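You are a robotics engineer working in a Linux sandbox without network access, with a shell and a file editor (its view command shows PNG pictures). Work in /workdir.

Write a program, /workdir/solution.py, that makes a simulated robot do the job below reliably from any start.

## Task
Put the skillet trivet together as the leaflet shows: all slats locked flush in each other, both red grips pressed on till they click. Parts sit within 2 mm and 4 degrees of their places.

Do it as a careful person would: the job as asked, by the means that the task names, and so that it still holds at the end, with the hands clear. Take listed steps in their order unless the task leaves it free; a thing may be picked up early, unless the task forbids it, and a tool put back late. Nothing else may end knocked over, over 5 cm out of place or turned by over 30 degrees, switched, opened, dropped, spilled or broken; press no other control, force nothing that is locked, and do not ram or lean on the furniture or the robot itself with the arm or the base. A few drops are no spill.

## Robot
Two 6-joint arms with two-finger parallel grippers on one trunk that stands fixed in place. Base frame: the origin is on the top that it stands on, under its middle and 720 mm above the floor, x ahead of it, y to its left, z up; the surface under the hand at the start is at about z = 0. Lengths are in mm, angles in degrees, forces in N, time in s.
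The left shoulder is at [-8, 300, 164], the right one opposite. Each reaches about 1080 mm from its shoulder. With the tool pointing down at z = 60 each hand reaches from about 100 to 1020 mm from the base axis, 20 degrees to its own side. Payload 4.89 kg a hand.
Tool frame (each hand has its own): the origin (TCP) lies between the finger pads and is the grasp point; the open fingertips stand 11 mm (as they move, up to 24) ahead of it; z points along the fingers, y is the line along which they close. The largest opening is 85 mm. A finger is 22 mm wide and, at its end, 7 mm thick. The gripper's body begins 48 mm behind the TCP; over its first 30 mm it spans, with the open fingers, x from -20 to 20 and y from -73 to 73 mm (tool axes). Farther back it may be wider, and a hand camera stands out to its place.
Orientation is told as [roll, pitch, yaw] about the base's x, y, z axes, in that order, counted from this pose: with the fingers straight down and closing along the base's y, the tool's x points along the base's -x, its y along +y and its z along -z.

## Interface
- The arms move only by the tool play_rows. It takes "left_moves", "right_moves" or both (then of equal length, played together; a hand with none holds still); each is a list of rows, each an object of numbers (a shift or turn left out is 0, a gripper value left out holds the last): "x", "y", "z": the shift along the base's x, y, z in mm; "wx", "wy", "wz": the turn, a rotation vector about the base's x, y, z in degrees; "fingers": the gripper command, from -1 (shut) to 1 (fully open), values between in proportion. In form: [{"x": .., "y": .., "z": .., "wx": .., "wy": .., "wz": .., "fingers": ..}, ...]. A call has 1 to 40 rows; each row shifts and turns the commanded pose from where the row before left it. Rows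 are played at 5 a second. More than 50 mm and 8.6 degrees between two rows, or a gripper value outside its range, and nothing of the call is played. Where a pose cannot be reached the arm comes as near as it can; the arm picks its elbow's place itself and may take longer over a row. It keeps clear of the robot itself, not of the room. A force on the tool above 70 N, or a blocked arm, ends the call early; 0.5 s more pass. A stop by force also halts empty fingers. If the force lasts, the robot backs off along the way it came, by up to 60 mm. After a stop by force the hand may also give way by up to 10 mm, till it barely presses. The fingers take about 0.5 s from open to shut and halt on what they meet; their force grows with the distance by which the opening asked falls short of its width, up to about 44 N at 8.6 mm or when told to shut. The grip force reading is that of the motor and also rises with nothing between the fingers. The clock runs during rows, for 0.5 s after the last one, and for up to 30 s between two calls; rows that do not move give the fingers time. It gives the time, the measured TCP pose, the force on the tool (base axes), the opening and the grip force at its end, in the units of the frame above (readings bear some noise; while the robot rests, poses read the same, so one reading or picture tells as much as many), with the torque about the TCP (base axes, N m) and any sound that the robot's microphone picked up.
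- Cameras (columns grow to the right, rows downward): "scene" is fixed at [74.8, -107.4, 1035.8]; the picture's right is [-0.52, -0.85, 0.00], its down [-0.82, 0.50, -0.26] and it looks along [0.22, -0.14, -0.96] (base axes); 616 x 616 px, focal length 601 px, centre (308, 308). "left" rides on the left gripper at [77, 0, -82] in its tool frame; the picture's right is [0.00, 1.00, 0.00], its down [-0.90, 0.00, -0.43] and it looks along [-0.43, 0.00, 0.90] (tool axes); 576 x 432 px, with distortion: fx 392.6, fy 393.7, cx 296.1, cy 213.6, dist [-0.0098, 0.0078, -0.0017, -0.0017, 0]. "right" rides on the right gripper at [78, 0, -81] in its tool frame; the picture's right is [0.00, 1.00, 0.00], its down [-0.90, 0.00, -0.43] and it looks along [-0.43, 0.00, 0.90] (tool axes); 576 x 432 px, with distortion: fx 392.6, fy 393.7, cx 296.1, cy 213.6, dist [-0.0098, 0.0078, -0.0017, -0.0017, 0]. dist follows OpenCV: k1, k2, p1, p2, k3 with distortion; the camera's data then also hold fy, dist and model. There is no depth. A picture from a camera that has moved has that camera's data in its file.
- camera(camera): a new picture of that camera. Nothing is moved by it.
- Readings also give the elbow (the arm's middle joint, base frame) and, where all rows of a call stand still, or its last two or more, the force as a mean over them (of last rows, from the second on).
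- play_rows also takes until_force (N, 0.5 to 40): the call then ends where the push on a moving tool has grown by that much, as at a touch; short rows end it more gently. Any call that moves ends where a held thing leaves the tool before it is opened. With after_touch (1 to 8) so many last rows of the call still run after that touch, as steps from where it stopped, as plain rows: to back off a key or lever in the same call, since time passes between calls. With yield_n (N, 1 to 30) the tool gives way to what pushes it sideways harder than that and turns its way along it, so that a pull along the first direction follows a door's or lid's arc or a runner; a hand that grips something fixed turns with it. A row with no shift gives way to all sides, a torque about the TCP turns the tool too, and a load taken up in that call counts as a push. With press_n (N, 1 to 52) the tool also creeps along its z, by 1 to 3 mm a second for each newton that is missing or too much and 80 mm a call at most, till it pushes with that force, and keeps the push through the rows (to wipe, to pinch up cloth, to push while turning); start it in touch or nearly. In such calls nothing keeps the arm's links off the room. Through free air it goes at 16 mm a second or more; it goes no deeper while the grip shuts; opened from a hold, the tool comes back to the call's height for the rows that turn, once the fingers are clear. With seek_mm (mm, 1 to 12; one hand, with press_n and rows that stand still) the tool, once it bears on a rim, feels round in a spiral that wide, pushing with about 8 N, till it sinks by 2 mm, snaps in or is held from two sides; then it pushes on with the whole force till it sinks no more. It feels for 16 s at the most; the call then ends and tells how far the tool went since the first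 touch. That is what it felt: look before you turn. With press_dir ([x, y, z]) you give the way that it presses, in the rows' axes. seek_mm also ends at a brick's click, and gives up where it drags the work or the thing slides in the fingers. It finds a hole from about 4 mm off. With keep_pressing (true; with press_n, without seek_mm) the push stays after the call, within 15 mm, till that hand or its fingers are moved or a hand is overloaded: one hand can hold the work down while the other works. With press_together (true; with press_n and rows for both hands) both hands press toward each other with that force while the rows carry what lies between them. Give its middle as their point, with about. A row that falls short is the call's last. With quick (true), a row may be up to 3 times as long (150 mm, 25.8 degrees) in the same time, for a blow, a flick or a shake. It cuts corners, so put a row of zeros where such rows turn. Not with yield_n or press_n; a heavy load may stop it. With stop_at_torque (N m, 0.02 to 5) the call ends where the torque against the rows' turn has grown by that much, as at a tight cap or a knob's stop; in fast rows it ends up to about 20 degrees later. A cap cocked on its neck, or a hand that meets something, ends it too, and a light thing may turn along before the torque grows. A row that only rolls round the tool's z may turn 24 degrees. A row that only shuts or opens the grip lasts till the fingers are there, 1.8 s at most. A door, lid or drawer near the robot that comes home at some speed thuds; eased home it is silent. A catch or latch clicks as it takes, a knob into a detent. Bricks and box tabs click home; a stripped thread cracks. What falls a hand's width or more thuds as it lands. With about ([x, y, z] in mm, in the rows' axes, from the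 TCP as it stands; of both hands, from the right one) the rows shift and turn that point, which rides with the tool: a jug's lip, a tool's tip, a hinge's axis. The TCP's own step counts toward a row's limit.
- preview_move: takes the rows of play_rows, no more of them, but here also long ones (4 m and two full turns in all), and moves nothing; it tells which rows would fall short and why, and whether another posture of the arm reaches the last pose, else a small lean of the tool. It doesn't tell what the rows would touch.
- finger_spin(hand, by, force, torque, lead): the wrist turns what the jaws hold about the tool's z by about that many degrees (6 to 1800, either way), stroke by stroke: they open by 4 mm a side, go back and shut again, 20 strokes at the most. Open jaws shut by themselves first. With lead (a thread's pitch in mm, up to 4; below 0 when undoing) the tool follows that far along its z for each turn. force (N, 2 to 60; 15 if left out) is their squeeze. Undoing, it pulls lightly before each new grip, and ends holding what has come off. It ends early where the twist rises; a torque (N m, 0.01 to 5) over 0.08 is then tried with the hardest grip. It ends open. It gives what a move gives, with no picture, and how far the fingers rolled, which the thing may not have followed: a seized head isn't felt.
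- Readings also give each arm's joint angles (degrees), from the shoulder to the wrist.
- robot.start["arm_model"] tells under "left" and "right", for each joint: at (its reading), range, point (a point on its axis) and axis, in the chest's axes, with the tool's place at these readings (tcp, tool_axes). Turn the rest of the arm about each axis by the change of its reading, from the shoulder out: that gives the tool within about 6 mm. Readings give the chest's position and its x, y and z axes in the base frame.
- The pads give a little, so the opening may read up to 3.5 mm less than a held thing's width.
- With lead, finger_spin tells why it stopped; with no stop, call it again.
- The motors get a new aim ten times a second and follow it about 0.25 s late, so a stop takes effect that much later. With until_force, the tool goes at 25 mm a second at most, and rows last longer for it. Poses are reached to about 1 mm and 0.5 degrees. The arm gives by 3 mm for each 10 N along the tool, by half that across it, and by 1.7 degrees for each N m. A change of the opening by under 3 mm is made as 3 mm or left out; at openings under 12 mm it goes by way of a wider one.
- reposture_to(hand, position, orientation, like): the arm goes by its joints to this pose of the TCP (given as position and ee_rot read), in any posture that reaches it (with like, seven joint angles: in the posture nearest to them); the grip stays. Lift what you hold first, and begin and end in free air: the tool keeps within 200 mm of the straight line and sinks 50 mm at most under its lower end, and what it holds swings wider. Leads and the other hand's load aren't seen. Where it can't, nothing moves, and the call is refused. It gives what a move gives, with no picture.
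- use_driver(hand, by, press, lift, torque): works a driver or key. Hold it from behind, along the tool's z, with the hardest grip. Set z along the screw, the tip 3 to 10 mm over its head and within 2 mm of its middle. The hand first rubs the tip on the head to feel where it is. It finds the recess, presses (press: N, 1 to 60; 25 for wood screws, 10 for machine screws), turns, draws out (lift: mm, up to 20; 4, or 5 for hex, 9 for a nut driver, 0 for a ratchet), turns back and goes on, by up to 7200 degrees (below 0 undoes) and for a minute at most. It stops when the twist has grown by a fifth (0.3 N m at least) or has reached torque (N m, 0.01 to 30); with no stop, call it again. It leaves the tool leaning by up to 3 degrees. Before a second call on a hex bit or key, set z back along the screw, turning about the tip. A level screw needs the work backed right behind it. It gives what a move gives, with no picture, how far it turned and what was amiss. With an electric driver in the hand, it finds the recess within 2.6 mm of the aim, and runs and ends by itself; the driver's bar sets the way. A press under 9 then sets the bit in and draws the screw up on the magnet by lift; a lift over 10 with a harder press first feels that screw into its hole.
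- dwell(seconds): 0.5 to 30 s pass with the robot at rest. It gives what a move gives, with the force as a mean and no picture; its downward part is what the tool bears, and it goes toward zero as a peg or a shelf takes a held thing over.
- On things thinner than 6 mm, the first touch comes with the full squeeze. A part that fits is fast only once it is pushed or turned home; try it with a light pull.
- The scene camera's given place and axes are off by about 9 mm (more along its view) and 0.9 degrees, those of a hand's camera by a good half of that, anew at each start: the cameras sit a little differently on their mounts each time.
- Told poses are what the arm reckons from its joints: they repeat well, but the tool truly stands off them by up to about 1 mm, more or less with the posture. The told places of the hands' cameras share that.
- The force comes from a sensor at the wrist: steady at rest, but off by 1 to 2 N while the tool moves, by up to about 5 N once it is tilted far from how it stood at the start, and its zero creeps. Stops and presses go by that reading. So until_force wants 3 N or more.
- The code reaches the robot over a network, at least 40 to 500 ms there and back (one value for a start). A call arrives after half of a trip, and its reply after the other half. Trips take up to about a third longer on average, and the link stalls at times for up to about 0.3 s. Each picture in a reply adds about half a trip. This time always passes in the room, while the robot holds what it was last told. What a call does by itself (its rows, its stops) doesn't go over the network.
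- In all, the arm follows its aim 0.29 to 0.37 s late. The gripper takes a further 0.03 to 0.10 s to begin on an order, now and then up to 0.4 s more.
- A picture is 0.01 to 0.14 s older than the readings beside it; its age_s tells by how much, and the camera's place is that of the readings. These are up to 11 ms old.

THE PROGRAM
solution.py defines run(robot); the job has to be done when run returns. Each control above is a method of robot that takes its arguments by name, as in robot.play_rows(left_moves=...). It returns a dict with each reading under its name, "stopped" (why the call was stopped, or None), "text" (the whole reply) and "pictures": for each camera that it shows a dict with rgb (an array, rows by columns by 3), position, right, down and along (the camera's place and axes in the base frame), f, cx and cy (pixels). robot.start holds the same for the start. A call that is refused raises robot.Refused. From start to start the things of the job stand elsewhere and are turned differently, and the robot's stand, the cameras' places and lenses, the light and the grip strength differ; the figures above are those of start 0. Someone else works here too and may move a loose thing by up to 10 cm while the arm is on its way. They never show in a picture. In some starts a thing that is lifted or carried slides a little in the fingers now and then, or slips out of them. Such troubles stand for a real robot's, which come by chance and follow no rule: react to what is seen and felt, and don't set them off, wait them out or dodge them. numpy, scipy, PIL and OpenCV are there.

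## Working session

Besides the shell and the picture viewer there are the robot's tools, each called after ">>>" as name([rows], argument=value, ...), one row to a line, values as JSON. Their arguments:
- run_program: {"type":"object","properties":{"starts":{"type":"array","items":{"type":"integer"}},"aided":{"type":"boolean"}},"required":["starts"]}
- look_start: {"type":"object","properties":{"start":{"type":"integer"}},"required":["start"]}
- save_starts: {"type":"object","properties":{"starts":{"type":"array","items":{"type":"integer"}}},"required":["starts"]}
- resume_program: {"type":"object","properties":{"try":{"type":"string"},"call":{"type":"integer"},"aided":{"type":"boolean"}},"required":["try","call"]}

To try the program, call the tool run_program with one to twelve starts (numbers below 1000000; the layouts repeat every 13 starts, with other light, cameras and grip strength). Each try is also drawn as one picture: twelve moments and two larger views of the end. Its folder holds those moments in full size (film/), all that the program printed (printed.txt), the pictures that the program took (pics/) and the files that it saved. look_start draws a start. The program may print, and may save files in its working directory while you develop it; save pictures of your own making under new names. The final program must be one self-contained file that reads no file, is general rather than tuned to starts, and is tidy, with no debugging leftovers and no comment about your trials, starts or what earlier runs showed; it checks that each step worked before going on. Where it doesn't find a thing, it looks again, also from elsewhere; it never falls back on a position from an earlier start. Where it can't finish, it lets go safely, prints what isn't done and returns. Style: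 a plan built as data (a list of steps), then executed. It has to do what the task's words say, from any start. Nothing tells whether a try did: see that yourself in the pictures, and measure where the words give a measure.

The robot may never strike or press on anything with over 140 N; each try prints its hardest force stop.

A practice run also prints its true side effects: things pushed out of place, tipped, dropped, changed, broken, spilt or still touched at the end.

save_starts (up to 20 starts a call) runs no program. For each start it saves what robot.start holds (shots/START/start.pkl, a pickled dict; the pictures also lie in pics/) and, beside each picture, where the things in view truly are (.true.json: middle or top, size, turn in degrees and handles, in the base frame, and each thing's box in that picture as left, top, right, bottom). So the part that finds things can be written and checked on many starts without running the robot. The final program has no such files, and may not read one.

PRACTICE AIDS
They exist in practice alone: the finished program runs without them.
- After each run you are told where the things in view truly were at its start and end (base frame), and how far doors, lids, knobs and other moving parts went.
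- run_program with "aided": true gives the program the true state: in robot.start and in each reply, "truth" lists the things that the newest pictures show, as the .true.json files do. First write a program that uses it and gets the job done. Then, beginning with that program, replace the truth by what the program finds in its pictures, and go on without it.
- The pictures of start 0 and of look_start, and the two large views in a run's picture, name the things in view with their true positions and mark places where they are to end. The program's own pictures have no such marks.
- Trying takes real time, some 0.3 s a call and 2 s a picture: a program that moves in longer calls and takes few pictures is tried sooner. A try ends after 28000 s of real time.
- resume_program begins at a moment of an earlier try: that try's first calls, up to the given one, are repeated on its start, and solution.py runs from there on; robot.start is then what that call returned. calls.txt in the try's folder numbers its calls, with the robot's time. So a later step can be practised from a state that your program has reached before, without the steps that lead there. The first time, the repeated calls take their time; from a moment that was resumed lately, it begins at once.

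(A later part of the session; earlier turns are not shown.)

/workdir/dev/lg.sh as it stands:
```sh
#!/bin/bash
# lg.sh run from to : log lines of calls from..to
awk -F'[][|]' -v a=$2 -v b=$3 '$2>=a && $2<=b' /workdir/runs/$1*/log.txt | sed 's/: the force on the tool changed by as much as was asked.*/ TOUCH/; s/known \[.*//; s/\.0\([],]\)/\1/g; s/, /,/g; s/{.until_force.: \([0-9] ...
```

>>> run_program(starts=[47,38,60,65,71,61,57,62,63,42,46,53], aided=true)

```text
start 47: the program ran to its end; ended at 1119 s after 709 calls; force stops 0; side effects: none; picture: runs/022_start47/film.png
truly, at the start (base frame, mm): trivet plate middle [287.0, -320.0, 10.0], turned -1.0 degrees; short pale slat middle [230.0, 0.0, 11.0], turned -97.0 degrees; short dark slat middle [317.0, -551.0, 11.0], turned -84.0 degrees; long pale slat middle [270.0, -611.0, 11.0], turned -91.0 degrees; long dark slat middle [185.0, -32.0, 11.0], turned -92.0 degrees; long pale slat middle [302.0, -46.0, 11.0], turned -106.0 degrees; long dark slat middle [240.0, -604.0, 11.0], turned -90.0 degrees; long pale slat middle [379.0, -611.0, 11.0], turned -81.0 degrees; long dark slat middle [381.0, -66.0, 11.0], turned -93.0 degrees; long pale slat middle [532.0, 12.0, 11.0], turned 8.0 degrees; long dark slat middle [552.0, -532.0, 11.0], turned -22.0 degrees; short dark slat middle [96.0, 51.0, 11.0], turned -64.0 degrees; trivet grip middle [446.0, -73.0, 10.0], turned 6.0 degrees; trivet grip middle [551.0, -607.0, 10.0], turned -96.0 degrees; leaflet middle [600.0, -259.0, 133.0], turned -90.0 degrees; pillar middle [427.0, 170.0, 75.0], turned -90.0 degrees
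truly, at the end (base frame, mm): trivet plate middle [305.0, -333.0, 10.0], turned -12.0 degrees; short pale slat middle [287.0, -416.0, 19.0], turned 168.0 degrees; short dark slat middle [222.0, -316.0, 19.0], turned -102.0 degrees; long pale slat middle [315.0, -283.0, 19.0], turned -12.0 degrees; long dark slat middle [255.0, -323.0, 19.0], turned -102.0 degrees; long pale slat middle [295.0, -383.0, 19.0], turned 168.0 degrees; long dark slat middle [322.0, -337.0, 19.0], turned -102.0 degrees; long pale slat middle [302.0, -350.0, 19.0], turned 168.0 degrees; long dark slat middle [288.0, -330.0, 19.0], turned -102.0 degrees; long pale slat middle [309.0, -316.0, 19.0], turned 168.0 degrees; long dark slat middle [355.0, -344.0, 19.0], turned -102.0 degrees; short pale slat middle [322.0, -250.0, 19.0], turned 168.0 degrees; short dark slat middle [389.0, -350.0, 19.0], turned 78.0 degrees; trivet grip middle [165.0, -303.0, 18.0], turned -12.0 degrees; trivet grip middle [445.0, -363.0, 18.0], turned 168.0 degrees; pillar middle [427.0, 170.0, 75.0], turned -90.0 degrees
2 troubles; ["seat part 10, a long dark slat: the long dark slat isn't where it lay", 'The trivet is put together.'] 86 shots; real 1407 cpu 91

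start 38: the program ran to its end; ended at 1384 s after 784 calls; force stops 0; side effects: none; picture: runs/022_start38/film.png
truly, at the start (base frame, mm): trivet plate middle [327.0, -109.0, 10.0], turned -87.0 degrees; short pale slat middle [242.0, 157.0, 11.0], turned -112.0 degrees; short dark slat middle [325.0, -410.0, 11.0], turned -91.0 degrees; long pale slat middle [280.0, -410.0, 11.0], turned -92.0 degrees; long dark slat middle [173.0, 186.0, 11.0], turned -93.0 degrees; long pale slat middle [116.0, 25.0, 11.0], turned 96.0 degrees; long dark slat middle [86.0, -246.0, 11.0], turned 109.0 degrees; long pale slat middle [384.0, -406.0, 11.0], turned -90.0 degrees; long dark slat middle [369.0, 184.0, 11.0], turned -90.0 degrees; long pale slat middle [578.0, 217.0, 11.0], turned 175.0 degrees; long dark slat middle [415.0, -433.0, 11.0], turned -89.0 degrees; short pale slat middle [205.0, -377.0, 11.0], turned -99.0 degrees; short dark slat middle [328.0, 223.0, 11.0], turned 98.0 degrees; trivet grip middle [449.0, 119.0, 10.0], turned -138.0 degrees; trivet grip middle [551.0, -375.0, 10.0], turned -115.0 degrees; leaflet middle [617.0, -47.0, 133.0], turned -94.0 degrees
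truly, at the end (base frame, mm): trivet plate middle [327.0, -110.0, 10.0], turned -87.0 degrees; short pale slat middle [242.0, -114.0, 19.0], turned -87.0 degrees; short dark slat middle [331.0, -195.0, 19.0], turned -177.0 degrees; long pale slat middle [276.0, -113.0, 19.0], turned -87.0 degrees; long dark slat middle [325.0, -59.0, 19.0], turned -177.0 degrees; long pale slat middle [310.0, -111.0, 19.0], turned 93.0 degrees; long dark slat middle [330.0, -161.0, 19.0], turned 3.0 degrees; long pale slat middle [378.0, -108.0, 19.0], turned -87.0 degrees; long dark slat middle [328.0, -127.0, 19.0], turned -177.0 degrees; long pale slat middle [344.0, -109.0, 19.0], turned 93.0 degrees; long dark slat middle [326.0, -93.0, 19.0], turned 3.0 degrees; short pale slat middle [412.0, -106.0, 19.0], turned -87.0 degrees; short dark slat middle [323.0, -25.0, 19.0], turned -177.0 degrees; trivet grip middle [320.0, 33.0, 18.0], turned -87.0 degrees; trivet grip middle [334.0, -253.0, 18.0], turned 93.0 degrees; leaflet middle [617.0, -47.0, 133.0], turned -94.0 degrees
3 troubles; ['seat part 10, a long dark slat: the long dark slat slipped out of the left hand', 'The trivet is put together.'] 94 shots; real 1893 cpu 109

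start 60: the program ran to its end; ended at 1736 s after 1129 calls; force stops 0; side effects: none; picture: runs/022_start60/film.png
truly, at the start (base frame, mm): trivet plate middle [287.0, -320.0, 10.0], turned -1.0 degrees; short pale slat middle [230.0, 0.0, 11.0], turned -97.0 degrees; short dark slat middle [317.0, -551.0, 11.0], turned -84.0 degrees; long pale slat middle [270.0, -611.0, 11.0], turned -91.0 degrees; long dark slat middle [185.0, -32.0, 11.0], turned -92.0 degrees; long pale slat middle [302.0, -46.0, 11.0], turned -106.0 degrees; long dark slat middle [240.0, -604.0, 11.0], turned -90.0 degrees; long pale slat middle [379.0, -611.0, 11.0], turned -81.0 degrees; long dark slat middle [381.0, -66.0, 11.0], turned -93.0 degrees; long pale slat middle [532.0, 12.0, 11.0], turned 8.0 degrees; long dark slat middle [552.0, -532.0, 11.0], turned -22.0 degrees; short pale slat middle [126.0, -587.0, 11.0], turned 162.0 degrees; short dark slat middle [96.0, 51.0, 11.0], turned -64.0 degrees; trivet grip middle [446.0, -73.0, 10.0], turned 6.0 degrees; trivet grip middle [551.0, -607.0, 10.0], turned -96.0 degrees; leaflet middle [600.0, -259.0, 133.0], turned -90.0 degrees
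truly, at the end (base frame, mm): trivet plate middle [297.0, -327.0, 10.0], turned -7.0 degrees; short pale slat middle [287.0, -412.0, 19.0], turned 173.0 degrees; short dark slat middle [381.0, -338.0, 19.0], turned 83.0 degrees; long pale slat middle [299.0, -310.0, 19.0], turned -7.0 degrees; long dark slat middle [280.0, -325.0, 19.0], turned -97.0 degrees; long pale slat middle [291.0, -378.0, 19.0], turned 173.0 degrees; long dark slat middle [314.0, -329.0, 19.0], turned 83.0 degrees; long pale slat middle [295.0, -344.0, 19.0], turned -7.0 degrees; long dark slat middle [246.0, -321.0, 19.0], turned 83.0 degrees; long pale slat middle [303.0, -277.0, 19.0], turned -7.0 degrees; long dark slat middle [348.0, -334.0, 19.0], turned 83.0 degrees; short pale slat middle [307.0, -243.0, 19.0], turned 173.0 degrees; short dark slat middle [213.0, -317.0, 19.0], turned -97.0 degrees; trivet grip middle [155.0, -309.0, 18.0], turned 173.0 degrees; trivet grip middle [439.0, -345.0, 18.0], turned -7.0 degrees; pillar middle [427.0, 170.0, 75.0], turned -90.0 degrees
9 troubles; ['seat part 14, a red grip: the red grip slipped out of the right hand', 'The trivet is put together.'] 147 shots; real 2430 cpu 153

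start 65: the program ran to its end; ended at 860 s after 577 calls; force stops 1, the hardest at 70 N; side effects: none; picture: runs/022_start65/film.png
truly, at the start (base frame, mm): trivet plate middle [311.0, -295.0, 10.0], turned 11.0 degrees; short dark slat middle [326.0, -604.0, 11.0], turned -90.0 degrees; long pale slat middle [280.0, -599.0, 11.0], turned -84.0 degrees; long dark slat middle [78.0, -157.0, 11.0], turned -100.0 degrees; long pale slat middle [325.0, -3.0, 11.0], turned -89.0 degrees; long dark slat middle [221.0, -625.0, 11.0], turned -83.0 degrees; long pale slat middle [362.0, -584.0, 11.0], turned -86.0 degrees; long dark slat middle [363.0, 2.0, 11.0], turned -91.0 degrees; long pale slat middle [414.0, -13.0, 11.0], turned -84.0 degrees; long dark slat middle [400.0, -609.0, 11.0], turned -90.0 degrees; short pale slat middle [69.0, -560.0, 11.0], turned -3.0 degrees; trivet grip middle [559.0, 16.0, 10.0], turned 114.0 degrees; trivet grip middle [510.0, -589.0, 10.0], turned 180.0 degrees; pillar middle [427.0, 170.0, 75.0], turned -90.0 degrees; leaflet middle [614.0, -273.0, 133.0], turned -92.0 degrees; wing nut middle [272.0, 143.0, 10.0], turned -20.0 degrees
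truly, at the end (base frame, mm): trivet plate middle [303.0, -305.0, 10.0], turned 5.0 degrees; short pale slat middle [311.0, -390.0, 19.0], turned -175.0 degrees; short dark slat middle [388.0, -298.0, 19.0], turned -85.0 degrees; long pale slat middle [302.0, -288.0, 19.0], turned 5.0 degrees; long dark slat middle [321.0, -304.0, 19.0], turned -85.0 degrees; long pale slat middle [308.0, -356.0, 19.0], turned -175.0 degrees; long dark slat middle [355.0, -301.0, 19.0], turned -85.0 degrees; long pale slat middle [299.0, -254.0, 19.0], turned -175.0 degrees; long dark slat middle [253.0, -310.0, 19.0], turned 95.0 degrees; long pale slat middle [305.0, -322.0, 19.0], turned -175.0 degrees; long dark slat middle [287.0, -307.0, 19.0], turned -85.0 degrees; short pale slat middle [296.0, -220.0, 19.0], turned 5.0 degrees; short dark slat middle [219.0, -312.0, 19.0], turned -85.0 degrees; trivet grip middle [161.0, -317.0, 18.0], turned -175.0 degrees; trivet grip middle [446.0, -293.0, 18.0], turned -175.0 degrees; pillar middle [427.0, 170.0, 75.0], turned -90.0 degrees
2 troubles; ['seat part 6, a short pale slat: stopped in row 1 (right hand): the force on the tool passed its limit at 70 N ', 'The trivet is put together.'] 73 shots; real 1036 cpu 67

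start 71: the program ran to its end; ended at 1209 s after 809 calls; force stops 0; side effects: none; picture: runs/022_start71/film.png
truly, at the start (base frame, mm): trivet plate middle [317.0, -310.0, 10.0], turned -90.0 degrees; short pale slat middle [96.0, -200.0, 11.0], turned 111.0 degrees; short dark slat middle [53.0, -571.0, 11.0], turned 32.0 degrees; long pale slat middle [250.0, -613.0, 11.0], turned -76.0 degrees; long dark slat middle [188.0, 92.0, 11.0], turned 179.0 degrees; long pale slat middle [324.0, -1.0, 11.0], turned -86.0 degrees; long dark slat middle [335.0, -635.0, 11.0], turned -88.0 degrees; long pale slat middle [387.0, -591.0, 11.0], turned -87.0 degrees; long dark slat middle [373.0, -15.0, 11.0], turned -89.0 degrees; long pale slat middle [412.0, -4.0, 11.0], turned -92.0 degrees; long dark slat middle [525.0, -589.0, 11.0], turned -170.0 degrees; short dark slat middle [245.0, -32.0, 11.0], turned -106.0 degrees; trivet grip middle [486.0, -133.0, 10.0], turned -1.0 degrees; trivet grip middle [534.0, -515.0, 10.0], turned 129.0 degrees; pillar middle [427.0, 170.0, 75.0], turned -90.0 degrees; leaflet middle [613.0, -248.0, 133.0], turned -90.0 degrees
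truly, at the end (base frame, mm): trivet plate middle [317.0, -310.0, 10.0], turned -90.0 degrees; short pale slat middle [232.0, -310.0, 19.0], turned 90.0 degrees; short dark slat middle [316.0, -395.0, 19.0], turned 180.0 degrees; long pale slat middle [334.0, -310.0, 19.0], turned 90.0 degrees; long dark slat middle [317.0, -361.0, 19.0], turned -180.0 degrees; long pale slat middle [368.0, -310.0, 19.0], turned -90.0 degrees; long dark slat middle [317.0, -327.0, 19.0], turned 0.0 degrees; long pale slat middle [300.0, -310.0, 19.0], turned -90.0 degrees; long dark slat middle [317.0, -259.0, 19.0], turned -180.0 degrees; long pale slat middle [266.0, -310.0, 19.0], turned 90.0 degrees; long dark slat middle [317.0, -293.0, 19.0], turned -180.0 degrees; short pale slat middle [402.0, -310.0, 19.0], turned 90.0 degrees; short dark slat middle [317.0, -225.0, 19.0], turned -180.0 degrees; trivet grip middle [317.0, -453.0, 18.0], turned -90.0 degrees; trivet grip middle [317.0, -167.0, 18.0], turned -90.0 degrees; pillar middle [427.0, 170.0, 75.0], turned -90.0 degrees
5 troubles; ['seat part 10, a long dark slat: the long dark slat slipped out of the right hand', 'The trivet is put together.'] 103 shots; real 1575 cpu 100

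start 61: the program ran to its end; ended at 752 s after 502 calls; force stops 0; side effects: none; picture: runs/022_start61/film.png
truly, at the start (base frame, mm): trivet plate middle [271.0, -359.0, 10.0], turned -90.0 degrees; short pale slat middle [201.0, -66.0, 11.0], turned -91.0 degrees; short dark slat middle [-24.0, -608.0, 11.0], turned 60.0 degrees; long pale slat middle [225.0, -658.0, 11.0], turned -92.0 degrees; long dark slat middle [147.0, -69.0, 11.0], turned -90.0 degrees; long pale slat middle [12.0, -212.0, 11.0], turned 93.0 degrees; long dark slat middle [167.0, -641.0, 11.0], turned -87.0 degrees; long pale slat middle [324.0, -641.0, 11.0], turned -93.0 degrees; long dark slat middle [110.0, -88.0, 11.0], turned 89.0 degrees; long pale slat middle [403.0, -3.0, 11.0], turned -174.0 degrees; long dark slat middle [383.0, -658.0, 11.0], turned -93.0 degrees; short pale slat middle [274.0, -618.0, 11.0], turned -101.0 degrees; short dark slat middle [263.0, -15.0, 11.0], turned -80.0 degrees; trivet grip middle [329.0, -108.0, 10.0], turned 170.0 degrees; trivet grip middle [501.0, -607.0, 10.0], turned 32.0 degrees; pillar middle [377.0, 120.0, 75.0], turned -90.0 degrees
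truly, at the end (base frame, mm): trivet plate middle [271.0, -359.0, 10.0], turned -90.0 degrees; short pale slat middle [186.0, -359.0, 19.0], turned 90.0 degrees; short dark slat middle [270.0, -445.0, 19.0], turned 180.0 degrees; long pale slat middle [288.0, -360.0, 19.0], turned -91.0 degrees; long dark slat middle [271.0, -308.0, 19.0], turned 180.0 degrees; long pale slat middle [322.0, -360.0, 19.0], turned 89.0 degrees; long dark slat middle [270.0, -410.0, 19.0], turned 0.0 degrees; long pale slat middle [254.0, -359.0, 19.0], turned -90.0 degrees; long dark slat middle [271.0, -376.0, 19.0], turned 180.0 degrees; long pale slat middle [220.0, -359.0, 19.0], turned -90.0 degrees; long dark slat middle [271.0, -342.0, 19.0], turned 180.0 degrees; short pale slat middle [356.0, -360.0, 19.0], turned -90.0 degrees; short dark slat middle [272.0, -274.0, 19.0], turned 180.0 degrees; trivet grip middle [272.0, -216.0, 18.0], turned 90.0 degrees; trivet grip middle [270.0, -502.0, 18.0], turned 90.0 degrees; pillar middle [377.0, 120.0, 75.0], turned -90.0 degrees
0 troubles; ['The trivet is put together.'] 62 shots; real 991 cpu 69

start 57: the program ran to its end; ended at 1071 s after 616 calls; force stops 0; side effects: none; picture: runs/022_start57/film.png
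truly, at the start (base frame, mm): trivet plate middle [346.0, -309.0, 10.0], turned -93.0 degrees; short pale slat middle [274.0, 30.0, 11.0], turned -100.0 degrees; short dark slat middle [103.0, -601.0, 11.0], turned -137.0 degrees; long pale slat middle [306.0, -614.0, 11.0], turned -87.0 degrees; long dark slat middle [192.0, 3.0, 11.0], turned -97.0 degrees; long pale slat middle [327.0, -22.0, 11.0], turned -86.0 degrees; long dark slat middle [234.0, -632.0, 11.0], turned -93.0 degrees; long pale slat middle [369.0, -604.0, 11.0], turned -90.0 degrees; long dark slat middle [377.0, 8.0, 11.0], turned -94.0 degrees; long pale slat middle [412.0, -16.0, 11.0], turned -90.0 degrees; long dark slat middle [512.0, -650.0, 11.0], turned -159.0 degrees; short pale slat middle [190.0, -583.0, 11.0], turned -93.0 degrees; short dark slat middle [33.0, -197.0, 11.0], turned 85.0 degrees; trivet grip middle [483.0, 75.0, 10.0], turned -15.0 degrees; trivet grip middle [435.0, -555.0, 10.0], turned 109.0 degrees; leaflet middle [615.0, -274.0, 133.0], turned -93.0 degrees
truly, at the end (base frame, mm): trivet plate middle [346.0, -309.0, 10.0], turned -93.0 degrees; short pale slat middle [431.0, -314.0, 19.0], turned -93.0 degrees; short dark slat middle [351.0, -224.0, 19.0], turned -3.0 degrees; long pale slat middle [329.0, -308.0, 19.0], turned -93.0 degrees; long dark slat middle [343.0, -360.0, 19.0], turned -3.0 degrees; long pale slat middle [363.0, -310.0, 19.0], turned -93.0 degrees; long dark slat middle [347.0, -292.0, 19.0], turned -3.0 degrees; long pale slat middle [295.0, -307.0, 19.0], turned -93.0 degrees; long dark slat middle [345.0, -326.0, 19.0], turned 177.0 degrees; long pale slat middle [397.0, -312.0, 19.0], turned -93.0 degrees; long dark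 slat middle [349.0, -258.0, 19.0], turned 177.0 degrees; short pale slat middle [261.0, -305.0, 19.0], turned 87.0 degrees; short dark slat middle [342.0, -394.0, 19.0], turned -3.0 degrees; trivet grip middle [354.0, -167.0, 18.0], turned -93.0 degrees; trivet grip middle [338.0, -452.0, 18.0], turned -93.0 degrees; pillar middle [427.0, 170.0, 75.0], turned -90.0 degrees
2 troubles; ['seat part 13, a red grip: the red grip slipped out of the right hand', 'The trivet is put together.'] 78 shots; real 1300 cpu 79

start 62: the program ran to its end; ended at 962 s after 658 calls; force stops 0; side effects: none; picture: runs/022_start62/film.png
truly, at the start (base frame, mm): trivet plate middle [342.0, -112.0, 10.0], turned -92.0 degrees; short pale slat middle [261.0, 206.0, 11.0], turned 56.0 degrees; short dark slat middle [344.0, -421.0, 11.0], turned -92.0 degrees; long pale slat middle [44.0, -207.0, 11.0], turned 50.0 degrees; long dark slat middle [57.0, 185.0, 11.0], turned -80.0 degrees; long pale slat middle [334.0, 229.0, 11.0], turned -92.0 degrees; long dark slat middle [259.0, -400.0, 11.0], turned -99.0 degrees; long pale slat middle [391.0, -413.0, 11.0], turned -97.0 degrees; long dark slat middle [369.0, 184.0, 11.0], turned -90.0 degrees; long pale slat middle [406.0, 204.0, 11.0], turned -87.0 degrees; long dark slat middle [528.0, -333.0, 11.0], turned 159.0 degrees; short pale slat middle [199.0, -445.0, 11.0], turned -90.0 degrees; short dark slat middle [540.0, 194.0, 11.0], turned 7.0 degrees; trivet grip middle [540.0, 277.0, 10.0], turned 21.0 degrees; trivet grip middle [546.0, -418.0, 10.0], turned 69.0 degrees; leaflet middle [603.0, -60.0, 133.0], turned -90.0 degrees
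truly, at the end (base frame, mm): trivet plate middle [342.0, -112.0, 10.0], turned -92.0 degrees; short pale slat middle [427.0, -114.0, 19.0], turned 88.0 degrees; short dark slat middle [340.0, -197.0, 19.0], turned -2.0 degrees; long pale slat middle [291.0, -110.0, 19.0], turned 88.0 degrees; long dark slat middle [342.0, -129.0, 19.0], turned -2.0 degrees; long pale slat middle [325.0, -111.0, 19.0], turned 88.0 degrees; long dark slat middle [344.0, -61.0, 19.0], turned -2.0 degrees; long pale slat middle [359.0, -112.0, 19.0], turned -92.0 degrees; long dark slat middle [341.0, -163.0, 19.0], turned 178.0 degrees; long pale slat middle [393.0, -113.0, 19.0], turned -92.0 degrees; long dark slat middle [343.0, -95.0, 19.0], turned 178.0 degrees; short pale slat middle [257.0, -109.0, 19.0], turned -92.0 degrees; short dark slat middle [344.0, -26.0, 19.0], turned -2.0 degrees; trivet grip middle [338.0, -255.0, 18.0], turned -92.0 degrees; trivet grip middle [347.0, 31.0, 18.0], turned 88.0 degrees; pillar middle [427.0, 370.0, 75.0], turned -90.0 degrees
1 troubles; ['seat part 4, a long pale slat: the long pale slat slipped out of the left hand', 'The trivet is put together.'] 72 shots; real 1214 cpu 62

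start 63: the program ran to its end; ended at 833 s after 569 calls; force stops 0; side effects: none; picture: runs/022_start63/film.png
truly, at the start (base frame, mm): trivet plate middle [333.0, -120.0, 10.0], turned -88.0 degrees; short pale slat middle [139.0, 193.0, 11.0], turned -54.0 degrees; short dark slat middle [517.0, -431.0, 11.0], turned -97.0 degrees; long pale slat middle [337.0, -406.0, 11.0], turned 88.0 degrees; long dark slat middle [229.0, 171.0, 11.0], turned -86.0 degrees; long pale slat middle [325.0, 172.0, 11.0], turned -95.0 degrees; long dark slat middle [266.0, -420.0, 11.0], turned -100.0 degrees; long pale slat middle [370.0, -425.0, 11.0], turned -90.0 degrees; long dark slat middle [372.0, 217.0, 11.0], turned -89.0 degrees; long pale slat middle [411.0, 193.0, 11.0], turned -87.0 degrees; long dark slat middle [439.0, -423.0, 11.0], turned -86.0 degrees; short pale slat middle [198.0, -429.0, 11.0], turned -85.0 degrees; short dark slat middle [272.0, 218.0, 11.0], turned -89.0 degrees; trivet grip middle [450.0, 137.0, 10.0], turned -2.0 degrees; trivet grip middle [134.0, -219.0, 10.0], turned -45.0 degrees; leaflet middle [585.0, -88.0, 133.0], turned -90.0 degrees
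truly, at the end (base frame, mm): trivet plate middle [333.0, -120.0, 10.0], turned -88.0 degrees; short pale slat middle [248.0, -123.0, 19.0], turned 92.0 degrees; short dark slat middle [337.0, -205.0, 19.0], turned -177.0 degrees; long pale slat middle [384.0, -118.0, 19.0], turned 92.0 degrees; long dark slat middle [332.0, -103.0, 19.0], turned -178.0 degrees; long pale slat middle [282.0, -122.0, 19.0], turned -88.0 degrees; long dark slat middle [335.0, -171.0, 19.0], turned 2.0 degrees; long pale slat middle [350.0, -119.0, 19.0], turned -88.0 degrees; long dark slat middle [331.0, -69.0, 19.0], turned -178.0 degrees; long pale slat middle [316.0, -121.0, 19.0], turned -88.0 degrees; long dark slat middle [334.0, -137.0, 19.0], turned 2.0 degrees; short pale slat middle [418.0, -116.0, 19.0], turned -88.0 degrees; short dark slat middle [330.0, -35.0, 19.0], turned -178.0 degrees; trivet grip middle [328.0, 23.0, 18.0], turned -88.0 degrees; trivet grip middle [339.0, -263.0, 18.0], turned -88.0 degrees; leaflet middle [585.0, -88.0, 133.0], turned -90.0 degrees
0 troubles; ['The trivet is put together.'] 65 shots; real 1023 cpu 59

start 42: the program ran to its end; ended at 893 s after 545 calls; force stops 0; side effects: none; picture: runs/022_start42/film.png
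truly, at the start (base frame, mm): trivet plate middle [317.0, -310.0, 10.0], turned -90.0 degrees; short pale slat middle [110.0, -30.0, 11.0], turned -76.0 degrees; long pale slat middle [283.0, -604.0, 11.0], turned -90.0 degrees; long dark slat middle [226.0, -19.0, 11.0], turned -93.0 degrees; long pale slat middle [326.0, -16.0, 11.0], turned -90.0 degrees; long dark slat middle [240.0, -604.0, 11.0], turned -90.0 degrees; long pale slat middle [488.0, -626.0, 11.0], turned -64.0 degrees; long dark slat middle [101.0, -228.0, 11.0], turned -97.0 degrees; long pale slat middle [460.0, 4.0, 11.0], turned -168.0 degrees; long dark slat middle [392.0, -595.0, 11.0], turned -98.0 degrees; short pale slat middle [90.0, -673.0, 11.0], turned 176.0 degrees; short dark slat middle [187.0, -1.0, 11.0], turned -87.0 degrees; trivet grip middle [432.0, -85.0, 10.0], turned -1.0 degrees; trivet grip middle [325.0, -583.0, 10.0], turned 164.0 degrees; leaflet middle [575.0, -268.0, 133.0], turned -91.0 degrees; pillar middle [427.0, 170.0, 75.0], turned -90.0 degrees
truly, at the end (base frame, mm): trivet plate middle [317.0, -310.0, 10.0], turned -90.0 degrees; short pale slat middle [232.0, -310.0, 19.0], turned -90.0 degrees; short dark slat middle [317.0, -395.0, 19.0], turned 0.0 degrees; long pale slat middle [368.0, -310.0, 19.0], turned -90.0 degrees; long dark slat middle [317.0, -259.0, 19.0], turned -180.0 degrees; long pale slat middle [266.0, -310.0, 19.0], turned 90.0 degrees; long dark slat middle [317.0, -361.0, 19.0], turned 0.0 degrees; long pale slat middle [300.0, -310.0, 19.0], turned -90.0 degrees; long dark slat middle [317.0, -327.0, 19.0], turned -180.0 degrees; long pale slat middle [334.0, -310.0, 19.0], turned 90.0 degrees; long dark slat middle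 [317.0, -293.0, 19.0], turned 0.0 degrees; short pale slat middle [402.0, -310.0, 19.0], turned -90.0 degrees; short dark slat middle [317.0, -225.0, 19.0], turned 180.0 degrees; trivet grip middle [317.0, -453.0, 18.0], turned -90.0 degrees; trivet grip middle [317.0, -167.0, 18.0], turned -90.0 degrees; leaflet middle [575.0, -268.0, 133.0], turned -91.0 degrees
0 troubles; ['The trivet is put together.'] 62 shots; real 1131 cpu 68

start 46: the program ran to its end; ended at 1045 s after 684 calls; force stops 0; side effects: none; picture: runs/022_start46/film.png
truly, at the start (base frame, mm): trivet plate middle [312.0, -115.0, 10.0], turned -91.0 degrees; short pale slat middle [230.0, 166.0, 11.0], turned 103.0 degrees; short dark slat middle [312.0, -444.0, 11.0], turned -89.0 degrees; long pale slat middle [256.0, -408.0, 11.0], turned 96.0 degrees; long dark slat middle [170.0, 204.0, 11.0], turned -90.0 degrees; long pale slat middle [318.0, 227.0, 11.0], turned -91.0 degrees; long dark slat middle [63.0, -156.0, 11.0], turned 92.0 degrees; long pale slat middle [371.0, -425.0, 11.0], turned -96.0 degrees; long dark slat middle [360.0, 191.0, 11.0], turned -91.0 degrees; long pale slat middle [412.0, 184.0, 11.0], turned -90.0 degrees; long dark slat middle [412.0, -404.0, 11.0], turned -90.0 degrees; short dark slat middle [107.0, 14.0, 11.0], turned 96.0 degrees; trivet grip middle [455.0, 111.0, 10.0], turned 176.0 degrees; trivet grip middle [455.0, -428.0, 10.0], turned 176.0 degrees; leaflet middle [604.0, -94.0, 133.0], turned -95.0 degrees
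truly, at the end (base frame, mm): trivet plate middle [312.0, -115.0, 10.0], turned -91.0 degrees; short pale slat middle [397.0, -117.0, 19.0], turned 89.0 degrees; short dark slat middle [310.0, -200.0, 19.0], turned 179.0 degrees; long pale slat middle [261.0, -114.0, 19.0], turned 89.0 degrees; long dark slat middle [312.0, -98.0, 19.0], turned 179.0 degrees; long pale slat middle [329.0, -115.0, 19.0], turned -91.0 degrees; long dark slat middle [313.0, -64.0, 19.0], turned 179.0 degrees; long pale slat middle [295.0, -115.0, 19.0], turned -91.0 degrees; long dark slat middle [311.0, -166.0, 19.0], turned -1.0 degrees; long pale slat middle [363.0, -116.0, 19.0], turned -91.0 degrees; long dark slat middle [312.0, -132.0, 19.0], turned -1.0 degrees; short pale slat middle [227.0, -113.0, 19.0], turned -91.0 degrees; short dark slat middle [314.0, -30.0, 19.0], turned 179.0 degrees; trivet grip middle [309.0, -258.0, 18.0], turned 89.0 degrees; trivet grip middle [316.0, 28.0, 18.0], turned -91.0 degrees; leaflet middle [604.0, -94.0, 133.0], turned -95.0 degrees
3 troubles; ['seat part 9, a long dark slat: the long dark slat slipped out of the right hand', 'The trivet is put together.'] 85 shots; real 1286 cpu 99

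start 53: the program ran to its end; ended at 1141 s after 730 calls; force stops 0; side effects: none; picture: runs/022_start53/film.png
truly, at the start (base frame, mm): trivet plate middle [303.0, -297.0, 10.0], turned -89.0 degrees; short pale slat middle [154.0, -27.0, 11.0], turned 86.0 degrees; short dark slat middle [313.0, -549.0, 11.0], turned -86.0 degrees; long pale slat middle [274.0, -583.0, 11.0], turned 91.0 degrees; long dark slat middle [197.0, -16.0, 11.0], turned -90.0 degrees; long pale slat middle [281.0, -6.0, 11.0], turned 122.0 degrees; long dark slat middle [236.0, -597.0, 11.0], turned -89.0 degrees; long pale slat middle [357.0, -611.0, 11.0], turned -90.0 degrees; long dark slat middle [369.0, -16.0, 11.0], turned -90.0 degrees; long pale slat middle [68.0, -167.0, 11.0], turned 61.0 degrees; long dark slat middle [391.0, -578.0, 11.0], turned -87.0 degrees; short pale slat middle [102.0, -629.0, 11.0], turned 157.0 degrees; short dark slat middle [440.0, 38.0, 11.0], turned -86.0 degrees; trivet grip middle [534.0, 28.0, 10.0], turned 50.0 degrees; trivet grip middle [491.0, -651.0, 10.0], turned 140.0 degrees; pillar middle [427.0, 170.0, 75.0], turned -90.0 degrees
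truly, at the end (base frame, mm): trivet plate middle [303.0, -297.0, 10.0], turned -89.0 degrees; short pale slat middle [217.0, -298.0, 19.0], turned 91.0 degrees; short dark slat middle [303.0, -382.0, 19.0], turned 1.0 degrees; long pale slat middle [319.0, -297.0, 19.0], turned -89.0 degrees; long dark slat middle [302.0, -280.0, 19.0], turned -179.0 degrees; long pale slat middle [251.0, -298.0, 19.0], turned 91.0 degrees; long dark slat middle [303.0, -348.0, 19.0], turned 1.0 degrees; long pale slat middle [285.0, -297.0, 19.0], turned -89.0 degrees; long dark slat middle [301.0, -246.0, 19.0], turned 1.0 degrees; long pale slat middle [353.0, -296.0, 19.0], turned 91.0 degrees; long dark slat middle [302.0, -314.0, 19.0], turned 1.0 degrees; short pale slat middle [387.0, -296.0, 19.0], turned -89.0 degrees; short dark slat middle [301.0, -212.0, 19.0], turned 1.0 degrees; trivet grip middle [305.0, -440.0, 18.0], turned -89.0 degrees; trivet grip middle [300.0, -154.0, 18.0], turned -89.0 degrees; leaflet middle [565.0, -278.0, 133.0], turned -89.0 degrees
2 troubles; ["seat part 12, a short dark slat: the short dark slat isn't flush in its slot", 'The trivet is put together.'] 83 shots; real 1474 cpu 84
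```

```bash
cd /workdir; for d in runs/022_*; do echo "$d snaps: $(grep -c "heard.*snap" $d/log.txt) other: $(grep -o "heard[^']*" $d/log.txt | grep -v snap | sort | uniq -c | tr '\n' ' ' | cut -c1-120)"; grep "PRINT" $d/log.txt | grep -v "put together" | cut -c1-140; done
```

```text
runs/022_start38 snaps: 2 other: 
[258|474] PRINT seat part 5, a short pale slat: the short pale slat didn't go into its slot
[337|615] PRINT seat part 6, a short pale slat: the short pale slat didn't go into its slot
[521|923] PRINT seat part 10, a long dark slat: the long dark slat slipped out of the left hand
runs/022_start42 snaps: 2 other: 
runs/022_start46 snaps: 2 other: 
[173|285] PRINT seat part 3, a long pale slat: the long pale slat slipped out of the left hand
[307|482] PRINT seat part 5, a short pale slat: the short pale slat slipped out of the right hand
[471|732] PRINT seat part 9, a long dark slat: the long dark slat slipped out of the right hand
runs/022_start47 snaps: 2 other: 
[220|376] PRINT seat part 4, a long pale slat: the long pale slat isn't where it lay
[484|778] PRINT seat part 10, a long dark slat: the long dark slat isn't where it lay
runs/022_start53 snaps: 2 other: 
[401|646] PRINT seat part 10, a long dark slat: the long dark slat isn't flush in its slot
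[555|879] PRINT seat part 12, a short dark slat: the short dark slat isn't flush in its slot
runs/022_start57 snaps: 2 other: 
[91|190] PRINT seat part 1, a long pale slat: the long pale slat slipped out of the right hand
[537|945] PRINT seat part 13, a red grip: the red grip slipped out of the right hand
runs/022_start60 snaps: 2 other: 
[47|73] PRINT calibrate the left camera: the left camera doesn't show the plate well enough
[413|666] PRINT seat part 10, a long dark slat: the fingers met something beside the long dark slat
[454|723] PRINT seat part 10, a long dark slat: the fingers can't get at the fallen long dark slat
[486|770] PRINT seat part 10, a long dark slat: the long dark slat isn't where it lay
[526|819] PRINT seat part 10, a long dark slat: the long dark slat isn't where it lay
[555|851] PRINT seat part 10, a long dark slat: the long dark slat isn't where it lay
[686|1045] PRINT seat part 11, a short dark slat: the short dark slat slipped out of the left hand
[896|1372] PRINT seat part 14, a red grip: the red grip slipped out of the right hand
[1019|1566] PRINT seat part 14, a red grip: the red grip slipped out of the right hand
runs/022_start61 snaps: 2 other: 
runs/022_start62 snaps: 2 other: 
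[216|319] PRINT seat part 4, a long pale slat: the long pale slat slipped out of the left hand
runs/022_start63 snaps: 2 other: 
runs/022_start65 snaps: 2 other: 
[73|124] PRINT seat part 1, a long pale slat: the fingers met something beside the long pale slat
[233|356] PRINT seat part 6, a short pale slat: stopped in row 1 (right hand): the force on the tool passed its limit at 70 N (the readings 
runs/022_start71 snaps: 2 other: 
[102|162] PRINT seat part 2, a long pale slat: the long pale slat slipped out of the left hand
[265|401] PRINT seat part 5, a short pale slat: the short pale slat slipped out of the left hand
[424|642] PRINT seat part 8, a long dark slat: the fingers didn't get hold of the long dark slat
[489|733] PRINT seat part 9, a long dark slat: the long dark slat slipped out of the right hand
[554|826] PRINT seat part 10, a long dark slat: the long dark slat slipped out of the right hand
```

```bash
cd /workdir; n=$(grep "passed its limit" runs/022_start65/log.txt | head -1 | awk -F'[][|]' '{print $2}'); W=210 dev/lg.sh 022_start65 $((n-12)) $((n+8)) | grep -v "parts "
```

```text
[221|337]   r 6  [363.1,-288.2,229.2] [-0.1,23.9,-1.2] F [1.2,-0.1,0.2] gap 0.0  
[222|337] SHOT 36 right [363.1,-288.2,229.2,-0.1,23.9,-1.2]
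[222|337]    plate 0.85 0.93 p(311.5,-295.4,4.0)@11.3 err[0.5,-0.4,0.3] 
[222|337] CHECK 4 True 1.00 0.96 ends 2,0 [-0.02 -0.03 -0.03 -0.01 -0.01 -0.04]
[222|337] STEP seat part 6,a short pale slat
[222|337] NO PICK 0
[222|337] STAGING sps(69,-559.6,11.0)@-3.2 [('right',34,'sps(258.5,-128.9,11.0)@-178.4'),('right',34,'sps(255.7,-125.1,11.0)@25.6')] 1.2s
[223|341]   r 3  [363.1,-288.3,229.1] [-0.1,23.9,-1.2] F [1.3,0,0.4] gap 26.1  
[225|347]   r 30  [48.3,-566.6,93.1] [-21.7,0,176.4] F [0.7,-0.5,0.8] gap 26.1  
[227|347] SHOT 37 right [48.3,-566.6,93.1,-21.7,0,176.4]
[227|347]    plate None 
[228|349]   r 2  [48.3,-566.9,92.2] [-22.4,0.1,177] F [0.7,-0.5,1.3] gap 26.1  
[229|350]   r 2  [48.3,-566.7,92.2] [-21.7,0,177] F [0.7,-0.8,1] gap 26.1  
[230|351]   r 2  [48.3,-566.9,92.1] [-22.3,0.1,177] F [0.9,-0.8,1.5] gap 26.1  
[231|352]   r 2  [48.3,-566.8,92.1] [-21.6,0,177] F [0.8,-0.7,1] gap 26.1  
[231|352]    - sps(69.1,-559.6,11.0)@-3.1 lost 1
[232|355]   r 12 uf8 [48,-566.7,34.6] [-21.7,0,177] F [0.9,-1.3,0.9] gap 26.1  
[233|356]   r 3  [48,-566.8,35.1] [-21.7,0,176.9] F [0.1,-0.8,1.2] gap 12.0 stopped in row 1 (right hand): the force on the tool passed its limit at 70 N (the readings are from after the 
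[233|356] PRINT seat part 6,a short pale slat: stopped in row 1 (right hand): the force on the tool passed its limit at 70 N (the readings are from after the stop); the commanded pose is now the measured one
[234|358]   r 3  [48.1,-566.7,34.9] [-21.7,0,176.9] F [0.5,-0.5,0.9] gap 18.0  
[235|359]   r 4  [47.8,-566.2,116.9] [-21.7,0,176.9] F [0.4,-1.4,1.3] gap 18.0  
[237|360]   l 2  [567.1,235,380.1] [-0.1,0.1,-88.8] F [-0.6,0.7,0.3] gap 0.0  
[237|360]   park left True 0.1s
[239|365]   r 16  [210.4,-680.5,379.9] [0.1,-0.1,-88.1] F [0,0.9,-0.4] gap 18.0  
[239|365]   park right True 0.1s
[239|365] RECOVER  0.2s
[241|369]   r 13  [329.6,-288.6,179.2] [-0.1,24,-22.4] F [1.1,-1.4,1.3] gap 18.0  
```

```bash
cd /workdir; W=150 dev/lg.sh 022_start38 246 260 | grep -v "parts \|park\|route"; echo; W=150 dev/lg.sh 022_start38 327 339 | grep -v "parts \|park\|route"; echo; W=150 dev/lg.sh 022_start53 378 412 | grep -v "parts \|park\|route"
```

```text
[246|447] SHOT 36 right [243.9,163,92.9,-0.3,20,68]
[246|447]    plate None 
[246|447]    - sps(241.6,156.3,11.0)@68.1 lost 1
[247|451]   r 12 uf8 [244,163.2,35.7] [-0.2,19.9,68] F [-0.5,-0.1,0.5] gap 26.0  
[248|453]   r 3  [244.1,163.3,35.7] [-0.2,19.9,68] F [-0.6,0.2,0.4] gap 12.0  
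[249|454]   r 3  [243.9,162.9,93.6] [-0.2,19.9,68] F [-0.2,0.1,-0.1] gap 12.0  
[249|454] PICKED right sps(241.6,156.3,11.0)@68.1 cost 14.4 grasp [6.9,0,24.5,0,20,0] open 26
[251|458]   r 11  [242.7,-106.7,92.9] [0.3,20.2,92.9] F [0.3,-0.2,-0.1] gap 12.0  
[253|458] SHOT 37 right [242.7,-106.7,92.9,0.3,20.2,92.9]
[253|458]    plate 0.41 0.97 p(327.3,-109.5,4.0)@-87.1 err[0.3,-0.5,-0.1] 
[254|460]   r 2  [242,-106.7,94.7] [0.3,20.2,92.9] F [0.2,-0.7,-0.2] gap 12.0  
[255|462]   r 2  [241.8,-106.5,93.3] [0.3,20.2,92.9] F [-0.4,-0.6,0.3] gap 12.0  
[255|462] AIM 4 [241.8,-106.6,43.5,0,20,92.9] now [241.8,-106.5,93.3,0.3,20.2,92.9]
[256|466]   r 18 uf12 [242.2,-106.6,51.8] [0.3,20.2,92.9] F [-0.2,-0.3,1.5] gap 12.0 stopped in row 18 (right hand) TOUCH
[257|472]   r 2 {'press_n': 10,'seek_mm': 4,'press_dir': [0,0,-1]} [241.7,-105.8,51.6] [-0.1,20.5,92.8] F [0.1,-1.6,1.2] gap 12.0 stopped in row 2 (ri
[258|474]   r 4 uf12 [241.8,-105.8,51.6] [-0.1,20.6,92.8] F [0.1,-0.7,1.2] gap 12.0 stopped in row 4 (right hand) TOUCH
[258|474] PRINT seat part 5,a short pale slat: the short pale slat didn't go into its slot
[259|475]   r 3  [241.5,-105.8,109.1] [-0.1,20.6,92.8] F [0,-0.9,-0.2] gap 12.0  

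[327|581]   l 12 uf8 [205.5,-377.1,33.6] [0,0.2,-98.6] F [1.4,0.6,-0.4] gap 26.0  
[328|583]   l 3  [205.5,-377.1,33.7] [0,0.2,-98.6] F [1.2,0.6,0.6] gap 12.0  
[329|584]   l 3  [205.5,-377.3,91.5] [0,0.2,-98.6] F [1.1,-0.2,-0.5] gap 12.0  
[329|584] PICKED left sps(204.8,-376.9,11.0)@-98.6 cost 24.9 grasp [0,0,22.2,0,0,0] open 26
[331|589]   l 14  [411.7,-104.5,90.8] [-0.1,-0.2,-87.1] F [0.9,-0.4,-1.2] gap 12.0  
[333|589] SHOT 47 left [411.7,-104.5,90.8,-0.1,-0.2,-87.1]
[333|589]    plate 0.41 0.97 p(327.5,-109.3,4.0)@-87.1 err[0.5,-0.3,-0.1] 
[334|591]   l 2  [411.9,-104.5,91.6] [-0.1,-0.2,-87.1] F [0.9,-0.2,-0.9] gap 12.0  
[334|591] AIM 5 [412.2,-104.7,41.6,-0,-0,-87.1] now [411.9,-104.5,91.6,-0.1,-0.2,-87.1]
[335|596]   l 18 uf12 [412,-104.7,49.4] [-0.1,-0.3,-87.1] F [1.4,1.5,0.5] gap 12.0 stopped in row 18 (left hand) TOUCH
[336|613]   l 2 {'press_n': 10,'seek_mm': 4,'press_dir': [0,0,-1]} [412.2,-105,47.7] [0.5,0.1,-88.4] F [1.5,-1.5,9.9] gap 12.4  
[337|615]   l 3 uf12 [412.2,-105,47.5] [0.5,0.2,-88.2] F [2,-2.9,0.5] gap 12.0 stopped in row 3 (left hand) TOUCH
[337|615] PRINT seat part 6,a short pale slat: the short pale slat didn't go into its slot
[338|616]   l 3  [410,-103.8,107] [0.2,0.5,-89.2] F [1.4,0,-1.1] gap 12.0  

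[378|611]   r 2  [237.2,-570.2,93.3] [-0.1,19.8,-89.3] F [0.8,-0.3,-0.3] gap 25.9  
[379|612]   r 2  [235.7,-570.8,93.2] [-0.1,19.8,-89.3] F [0.8,-0.5,-0.2] gap 25.9  
[380|614]   r 2  [236.1,-569.8,93.2] [-0.1,19.8,-89.3] F [0.5,-0.4,0] gap 25.9  
[380|614]    - lds(236.7,-596.7,11.0)@90.6 lost 1
[381|617]   r 12 uf8 [235.6,-569.2,35.8] [-0.1,19.9,-89.3] F [0.4,-0.3,0.1] gap 25.9  
[382|618]   r 3  [235.6,-569.3,35.9] [-0.1,19.8,-89.3] F [0.4,-0.4,0.2] gap 12.0  
[383|620]   r 3  [235.5,-569.1,94] [-0.1,19.9,-89.3] F [0.5,-0.3,-0.3] gap 12.0  
[383|620] PICKED right lds(236.7,-596.7,11.0)@90.6 cost 20.0 grasp [27.1,-0,24.5,0,20,180] open 26
[385|624]   r 13  [281.7,-347.8,93.4] [0.2,19.9,0.7] F [1,-1,-0.6] gap 12.0  
[387|624] SHOT 44 right [281.7,-347.8,93.4,0.2,19.9,0.7]
[387|624]    plate 0.27 0.99 p(302.7,-296.3,4.0)@-89.2 err[-0.3,0.7,-0.2] 
[387|624] AIM 9 [281.7,-347.7,43.9,-0.1,20,0.8] now [281.7,-347.8,93.4,0.2,19.9,0.7]
[388|627]   r 12 uf14 [281.6,-347.8,57.5] [0.2,20,0.7] F [0.8,-1.1,-0.4] gap 12.0  
[389|629]   r 3  [281.6,-347.8,57.5] [0.2,19.9,0.7] F [0.8,-0.6,0.1] gap 19.2  
[390|630]   r 2  [281.4,-347.9,61.5] [0.2,19.9,0.7] F [0.8,-0.3,-0.4] gap 19.2  
[391|632]   r 3  [281.4,-347.9,61.5] [0.2,19.9,0.7] F [0.5,-0.3,-0.5] gap 12.0  
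[392|634]   r 7 {'press_n': 6,'press_dir': [0,0,-1]} [277.2,-348.2,61.2] [0.2,19.7,0.7] F [1.6,1,8.7] gap 12.0  
[393|635]   r 2 uf12 [277.2,-348.5,58.4] [0.2,19.8,0.7] F [1.5,0.5,15.8] gap 12.0  
[393|635]    miss lds(305.2,-347.8,26.9)@0.8 lost 1
[394|637]   r 3  [277.4,-348.5,58.4] [0.2,19.9,0.7] F [1.2,-0.3,-0.4] gap 22.1  
[395|638]   r 2  [275.7,-347.4,81.1] [0.1,19.8,0.7] F [0.5,-0.5,-0.1] gap 22.1  
[396|640]   r 2  [275.5,-347.6,85.7] [0.2,19.9,0.7] F [0.8,-0.3,-0.7] gap 22.1  
[397|641]   r 3  [275.5,-347.6,85.7] [0.2,19.9,0.7] F [0.9,-0.2,-0.5] gap 0.0  
[399|643]   r 2  [303,-347.6,75.1] [0,24.3,0.7] F [0.8,-0.1,-0.3] gap 0.0  
[400|645]   r 20 uf15 [303.5,-348.1,67.1] [0,24.2,0.7] F [1.1,-0.1,1.2] gap 0.0 stopped in row 8 (right hand) TOUCH
[401|646]   r 2  [303.3,-348,97] [0,24.2,0.7] F [1.1,-0.4,-0.4] gap 0.0  
[401|646] PRESS None False
[401|646] PRINT seat part 10,a long dark slat: the long dark slat isn't flush in its slot
[402|647]   r 2  [303.4,-348,124.6] [0,24.2,0.7] F [0.3,-0.3,-0.8] gap 0.0  
[404|649]   l 2  [473.7,73.1,379.9] [-0.1,0.1,-76.2] F [-0.9,-1.4,-1.5] gap 0.0  
[406|652]   r 8  [359.9,-419.6,379.9] [0,-0.2,-15.6] F [0,-0.3,-0.2] gap 0.0  
[406|652] RECOVER  0.2s
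[408|657]   l 18  [322.7,-271.2,230.4] [0.5,23.8,35.2] F [0.4,-0.6,-1.6] gap 0.0  
[409|657] SHOT 45 left [322.7,-271.2,230.4,0.5,23.8,35.2]
[409|657]    plate 0.64 0.97 p(303.1,-296.3,4.0)@-89.2 err[0.1,0.7,-0.2] 
[409|657] CHECK 9 False 1.00 0.81 ends 1,1 [-1.05 -1.96  0.11  0.02  0.01 -0.12]
[411|661]   l 10  [432.1,21.2,240.5] [-0.6,0.1,78.4] F [-1.9,-1.7,-1.2] gap 0.0  
```

```bash
cd /workdir; grep -h "PRINT" runs/0{19,20,21,22}_*/log.txt | grep -v "put together\|Not done" | sed 's/.*PRINT [^:]*: //; s/long pale slat\|short pale slat/pale/; s/long dark slat\|short dark slat/dark/; s/left\|right/X/; s/row [0-9]*/row/' | cut -c1-70 | sort | uniq -c | sort -rn; W=135 dev/lg.sh 022_start60 402 580 | grep -v "parts \|park\|route\|plate None\|   plate \|  [lr] [0-9]*  \|SHOT"
```

```text
     26 the pale slipped out of the X hand
     18 no arm can bring a red grip to its place
     14 the dark slipped out of the X hand
     10 the red grip slipped out of the X hand
     10 the dark isn't where it lay
     10 the dark didn't go into the notches
     10 no dark is to be seen
      9 the pale isn't where it lay
      6 the pale didn't go into its slot
      6 the hands can't meet
      4 the fingers didn't get hold of the pale
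      3 the fingers met something beside the pale
      3 the dark isn't flush in its slot
      3 the dark didn't drop into its slot
      2 the fingers met something beside the dark
      2 the fingers didn't get hold of the dark
      1 the slot is out of this arm's reach
      1 the plate isn't where it lay
      1 the fingers didn't get hold of the red grip
      1 the fingers can't get at the fallen dark
      1 the X camera doesn't show the plate well enough
      1 stopped in row (X hand): the force on the tool passed its limit at 85 
      1 stopped in row (X hand): the force on the tool passed its limit at 70 
[403|653] CHECK 8 True 0.89 0.84 ends 2,0 [-0.41  0.11 -0.13 -0.    0.05 -0.02]
[403|653] STEP seat part 10,a long dark slat
[412|664]    - lds(552.1,-531.8,11.0)@-21.5 lost 1
[413|666]   r 12 uf8 [482.2,-504,47.4] [0.4,-19.7,-21.8] F [0.8,0.9,0.8] gap 26.0 stopped in row 12 (right hand) TOUCH
[413|666] PRINT seat part 10,a long dark slat: the fingers met something beside the long dark slat
[419|674] RECOVER  0.2s
[424|681] CHECK 9 False 1.00 0.35 ends 1,1 [ 1.7   0.11  0.07 -0.01 -0.04  0.22]
[429|687] CHECK 9 False 1.00 0.31 ends 1,1 [ 0.52  0.4   0.03 -0.02 -0.01  0.1 ]
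[432|689] CHECK 9 False 1.00 0.32 ends 0,2 [ 1.75  0.2   0.07 -0.01 -0.04 -0.05]
[448|715] LOCATE 4 lds(552.1,-531.8,11.0)@-21.5 -> ('lds/90(579.6,-518.7,16.0)@-22.1',np.float64(0.8),'err[-0.4,0.3,-0.1]') 0.4s
[454|723] LOCATE 6 lds/90(579.6,-518.7,16.0)@-22.1 -> ('lds/90(579.8,-519.3,18.0)@-21.9',np.float64(-0.2),'err[-0.2,-0.3,0.1]') 0.4s
[454|723] PRINT seat part 10,a long dark slat: the fingers can't get at the fallen long dark slat
[458|728] RECOVER  0.2s
[461|735] CHECK 9 False 0.98 0.38 ends 1,1 [ 1.49  0.81  0.05 -0.03 -0.03  0.11]
[464|737] CHECK 9 False 0.96 0.43 ends 1,1 [ 0.52  0.72  0.04 -0.02 -0.02  0.04]
[467|740] CHECK 9 False 1.00 0.36 ends 1,1 [ 1.63  0.12  0.09 -0.   -0.05  0.01]
[479|758]    + lds(579.9,-518.9,11.0)@-21.7 err[-0.1,0.1,0.3]
[479|758] NO PICK 0
[479|758] STAGING lds(579.9,-518.9,11.0)@-21.7 [('right',39,'lds(451.1,-531.2,11.0)@-77.8'),('right',40,'lds(426.8,-558.4,11.0)@-78.7')
[486|770]    - lds(579.9,-518.9,11.0)@-21.7 lost 1
[486|770] PRINT seat part 10,a long dark slat: the long dark slat isn't where it lay
[493|777] RECOVER  0.2s
[496|780] CHECK 9 False 0.98 0.27 ends 1,1 [ 2.35  0.44  0.09 -0.01 -0.06  0.01]
[503|790] CHECK 9 False 1.00 0.34 ends 1,1 [-0.44  0.01  0.   -0.    0.02  0.09]
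[506|793] CHECK 9 False 1.00 0.30 ends 1,1 [-2.32  0.01  0.08 -0.    0.05 -0.07]
[520|811]    + lds(580.7,-519.3,11.0)@-21.7 err[0.7,-0.3,0.3]
[520|811] NO PICK 0
[520|811] STAGING lds(580.8,-519.4,11.0)@-21.7 [('right',42,'lds(407.3,-548.5,11.0)@-88.3'),('right',42,'lds(467.2,-555.2,11.0)@-154.5'
[526|819]    - lds(580.8,-519.4,11.0)@-21.7 lost 1
[526|819] PRINT seat part 10,a long dark slat: the long dark slat isn't where it lay
[533|826] RECOVER  0.2s
[536|830] CHECK 9 False 0.90 0.40 ends 0,1 [-1.73  0.57  0.05 -0.02  0.03 -0.17]
[539|833] CHECK 9 False 0.94 0.36 ends 1,1 [ 1.71  1.    0.04 -0.02 -0.04  0.09]
[542|835] CHECK 9 False 1.00 0.35 ends 1,1 [-2.27  0.44  0.08 -0.01  0.05  0.05]
[547|841]    + lds(579.3,-518.4,11.0)@-21.7 err[-0.7,0.6,0.3]
[547|841] NO PICK 0
[547|841] STAGING lds(579.2,-518.7,11.0)@-21.7 [('right',40,'lds(367.3,-152,11.0)@-32.7'),('right',43,'lds(367.3,-152,11.0)@-32.7')] 1.
[555|851]    - lds(579.2,-518.7,11.0)@-21.7 lost 1
[555|851] PRINT seat part 10,a long dark slat: the long dark slat isn't where it lay
[562|858] RECOVER  0.3s
[565|862] CHECK 9 False 0.99 0.35 ends 0,2 [ 2.14  0.54  0.06 -0.02 -0.03  0.15]
[568|865] CHECK 9 False 0.99 0.36 ends 1,1 [ 0.97  0.71  0.05 -0.02 -0.02  0.12]
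[571|871] CHECK 9 False 0.97 0.41 ends 1,1 [ 2.32  0.54  0.09 -0.02 -0.05  0.15]
```

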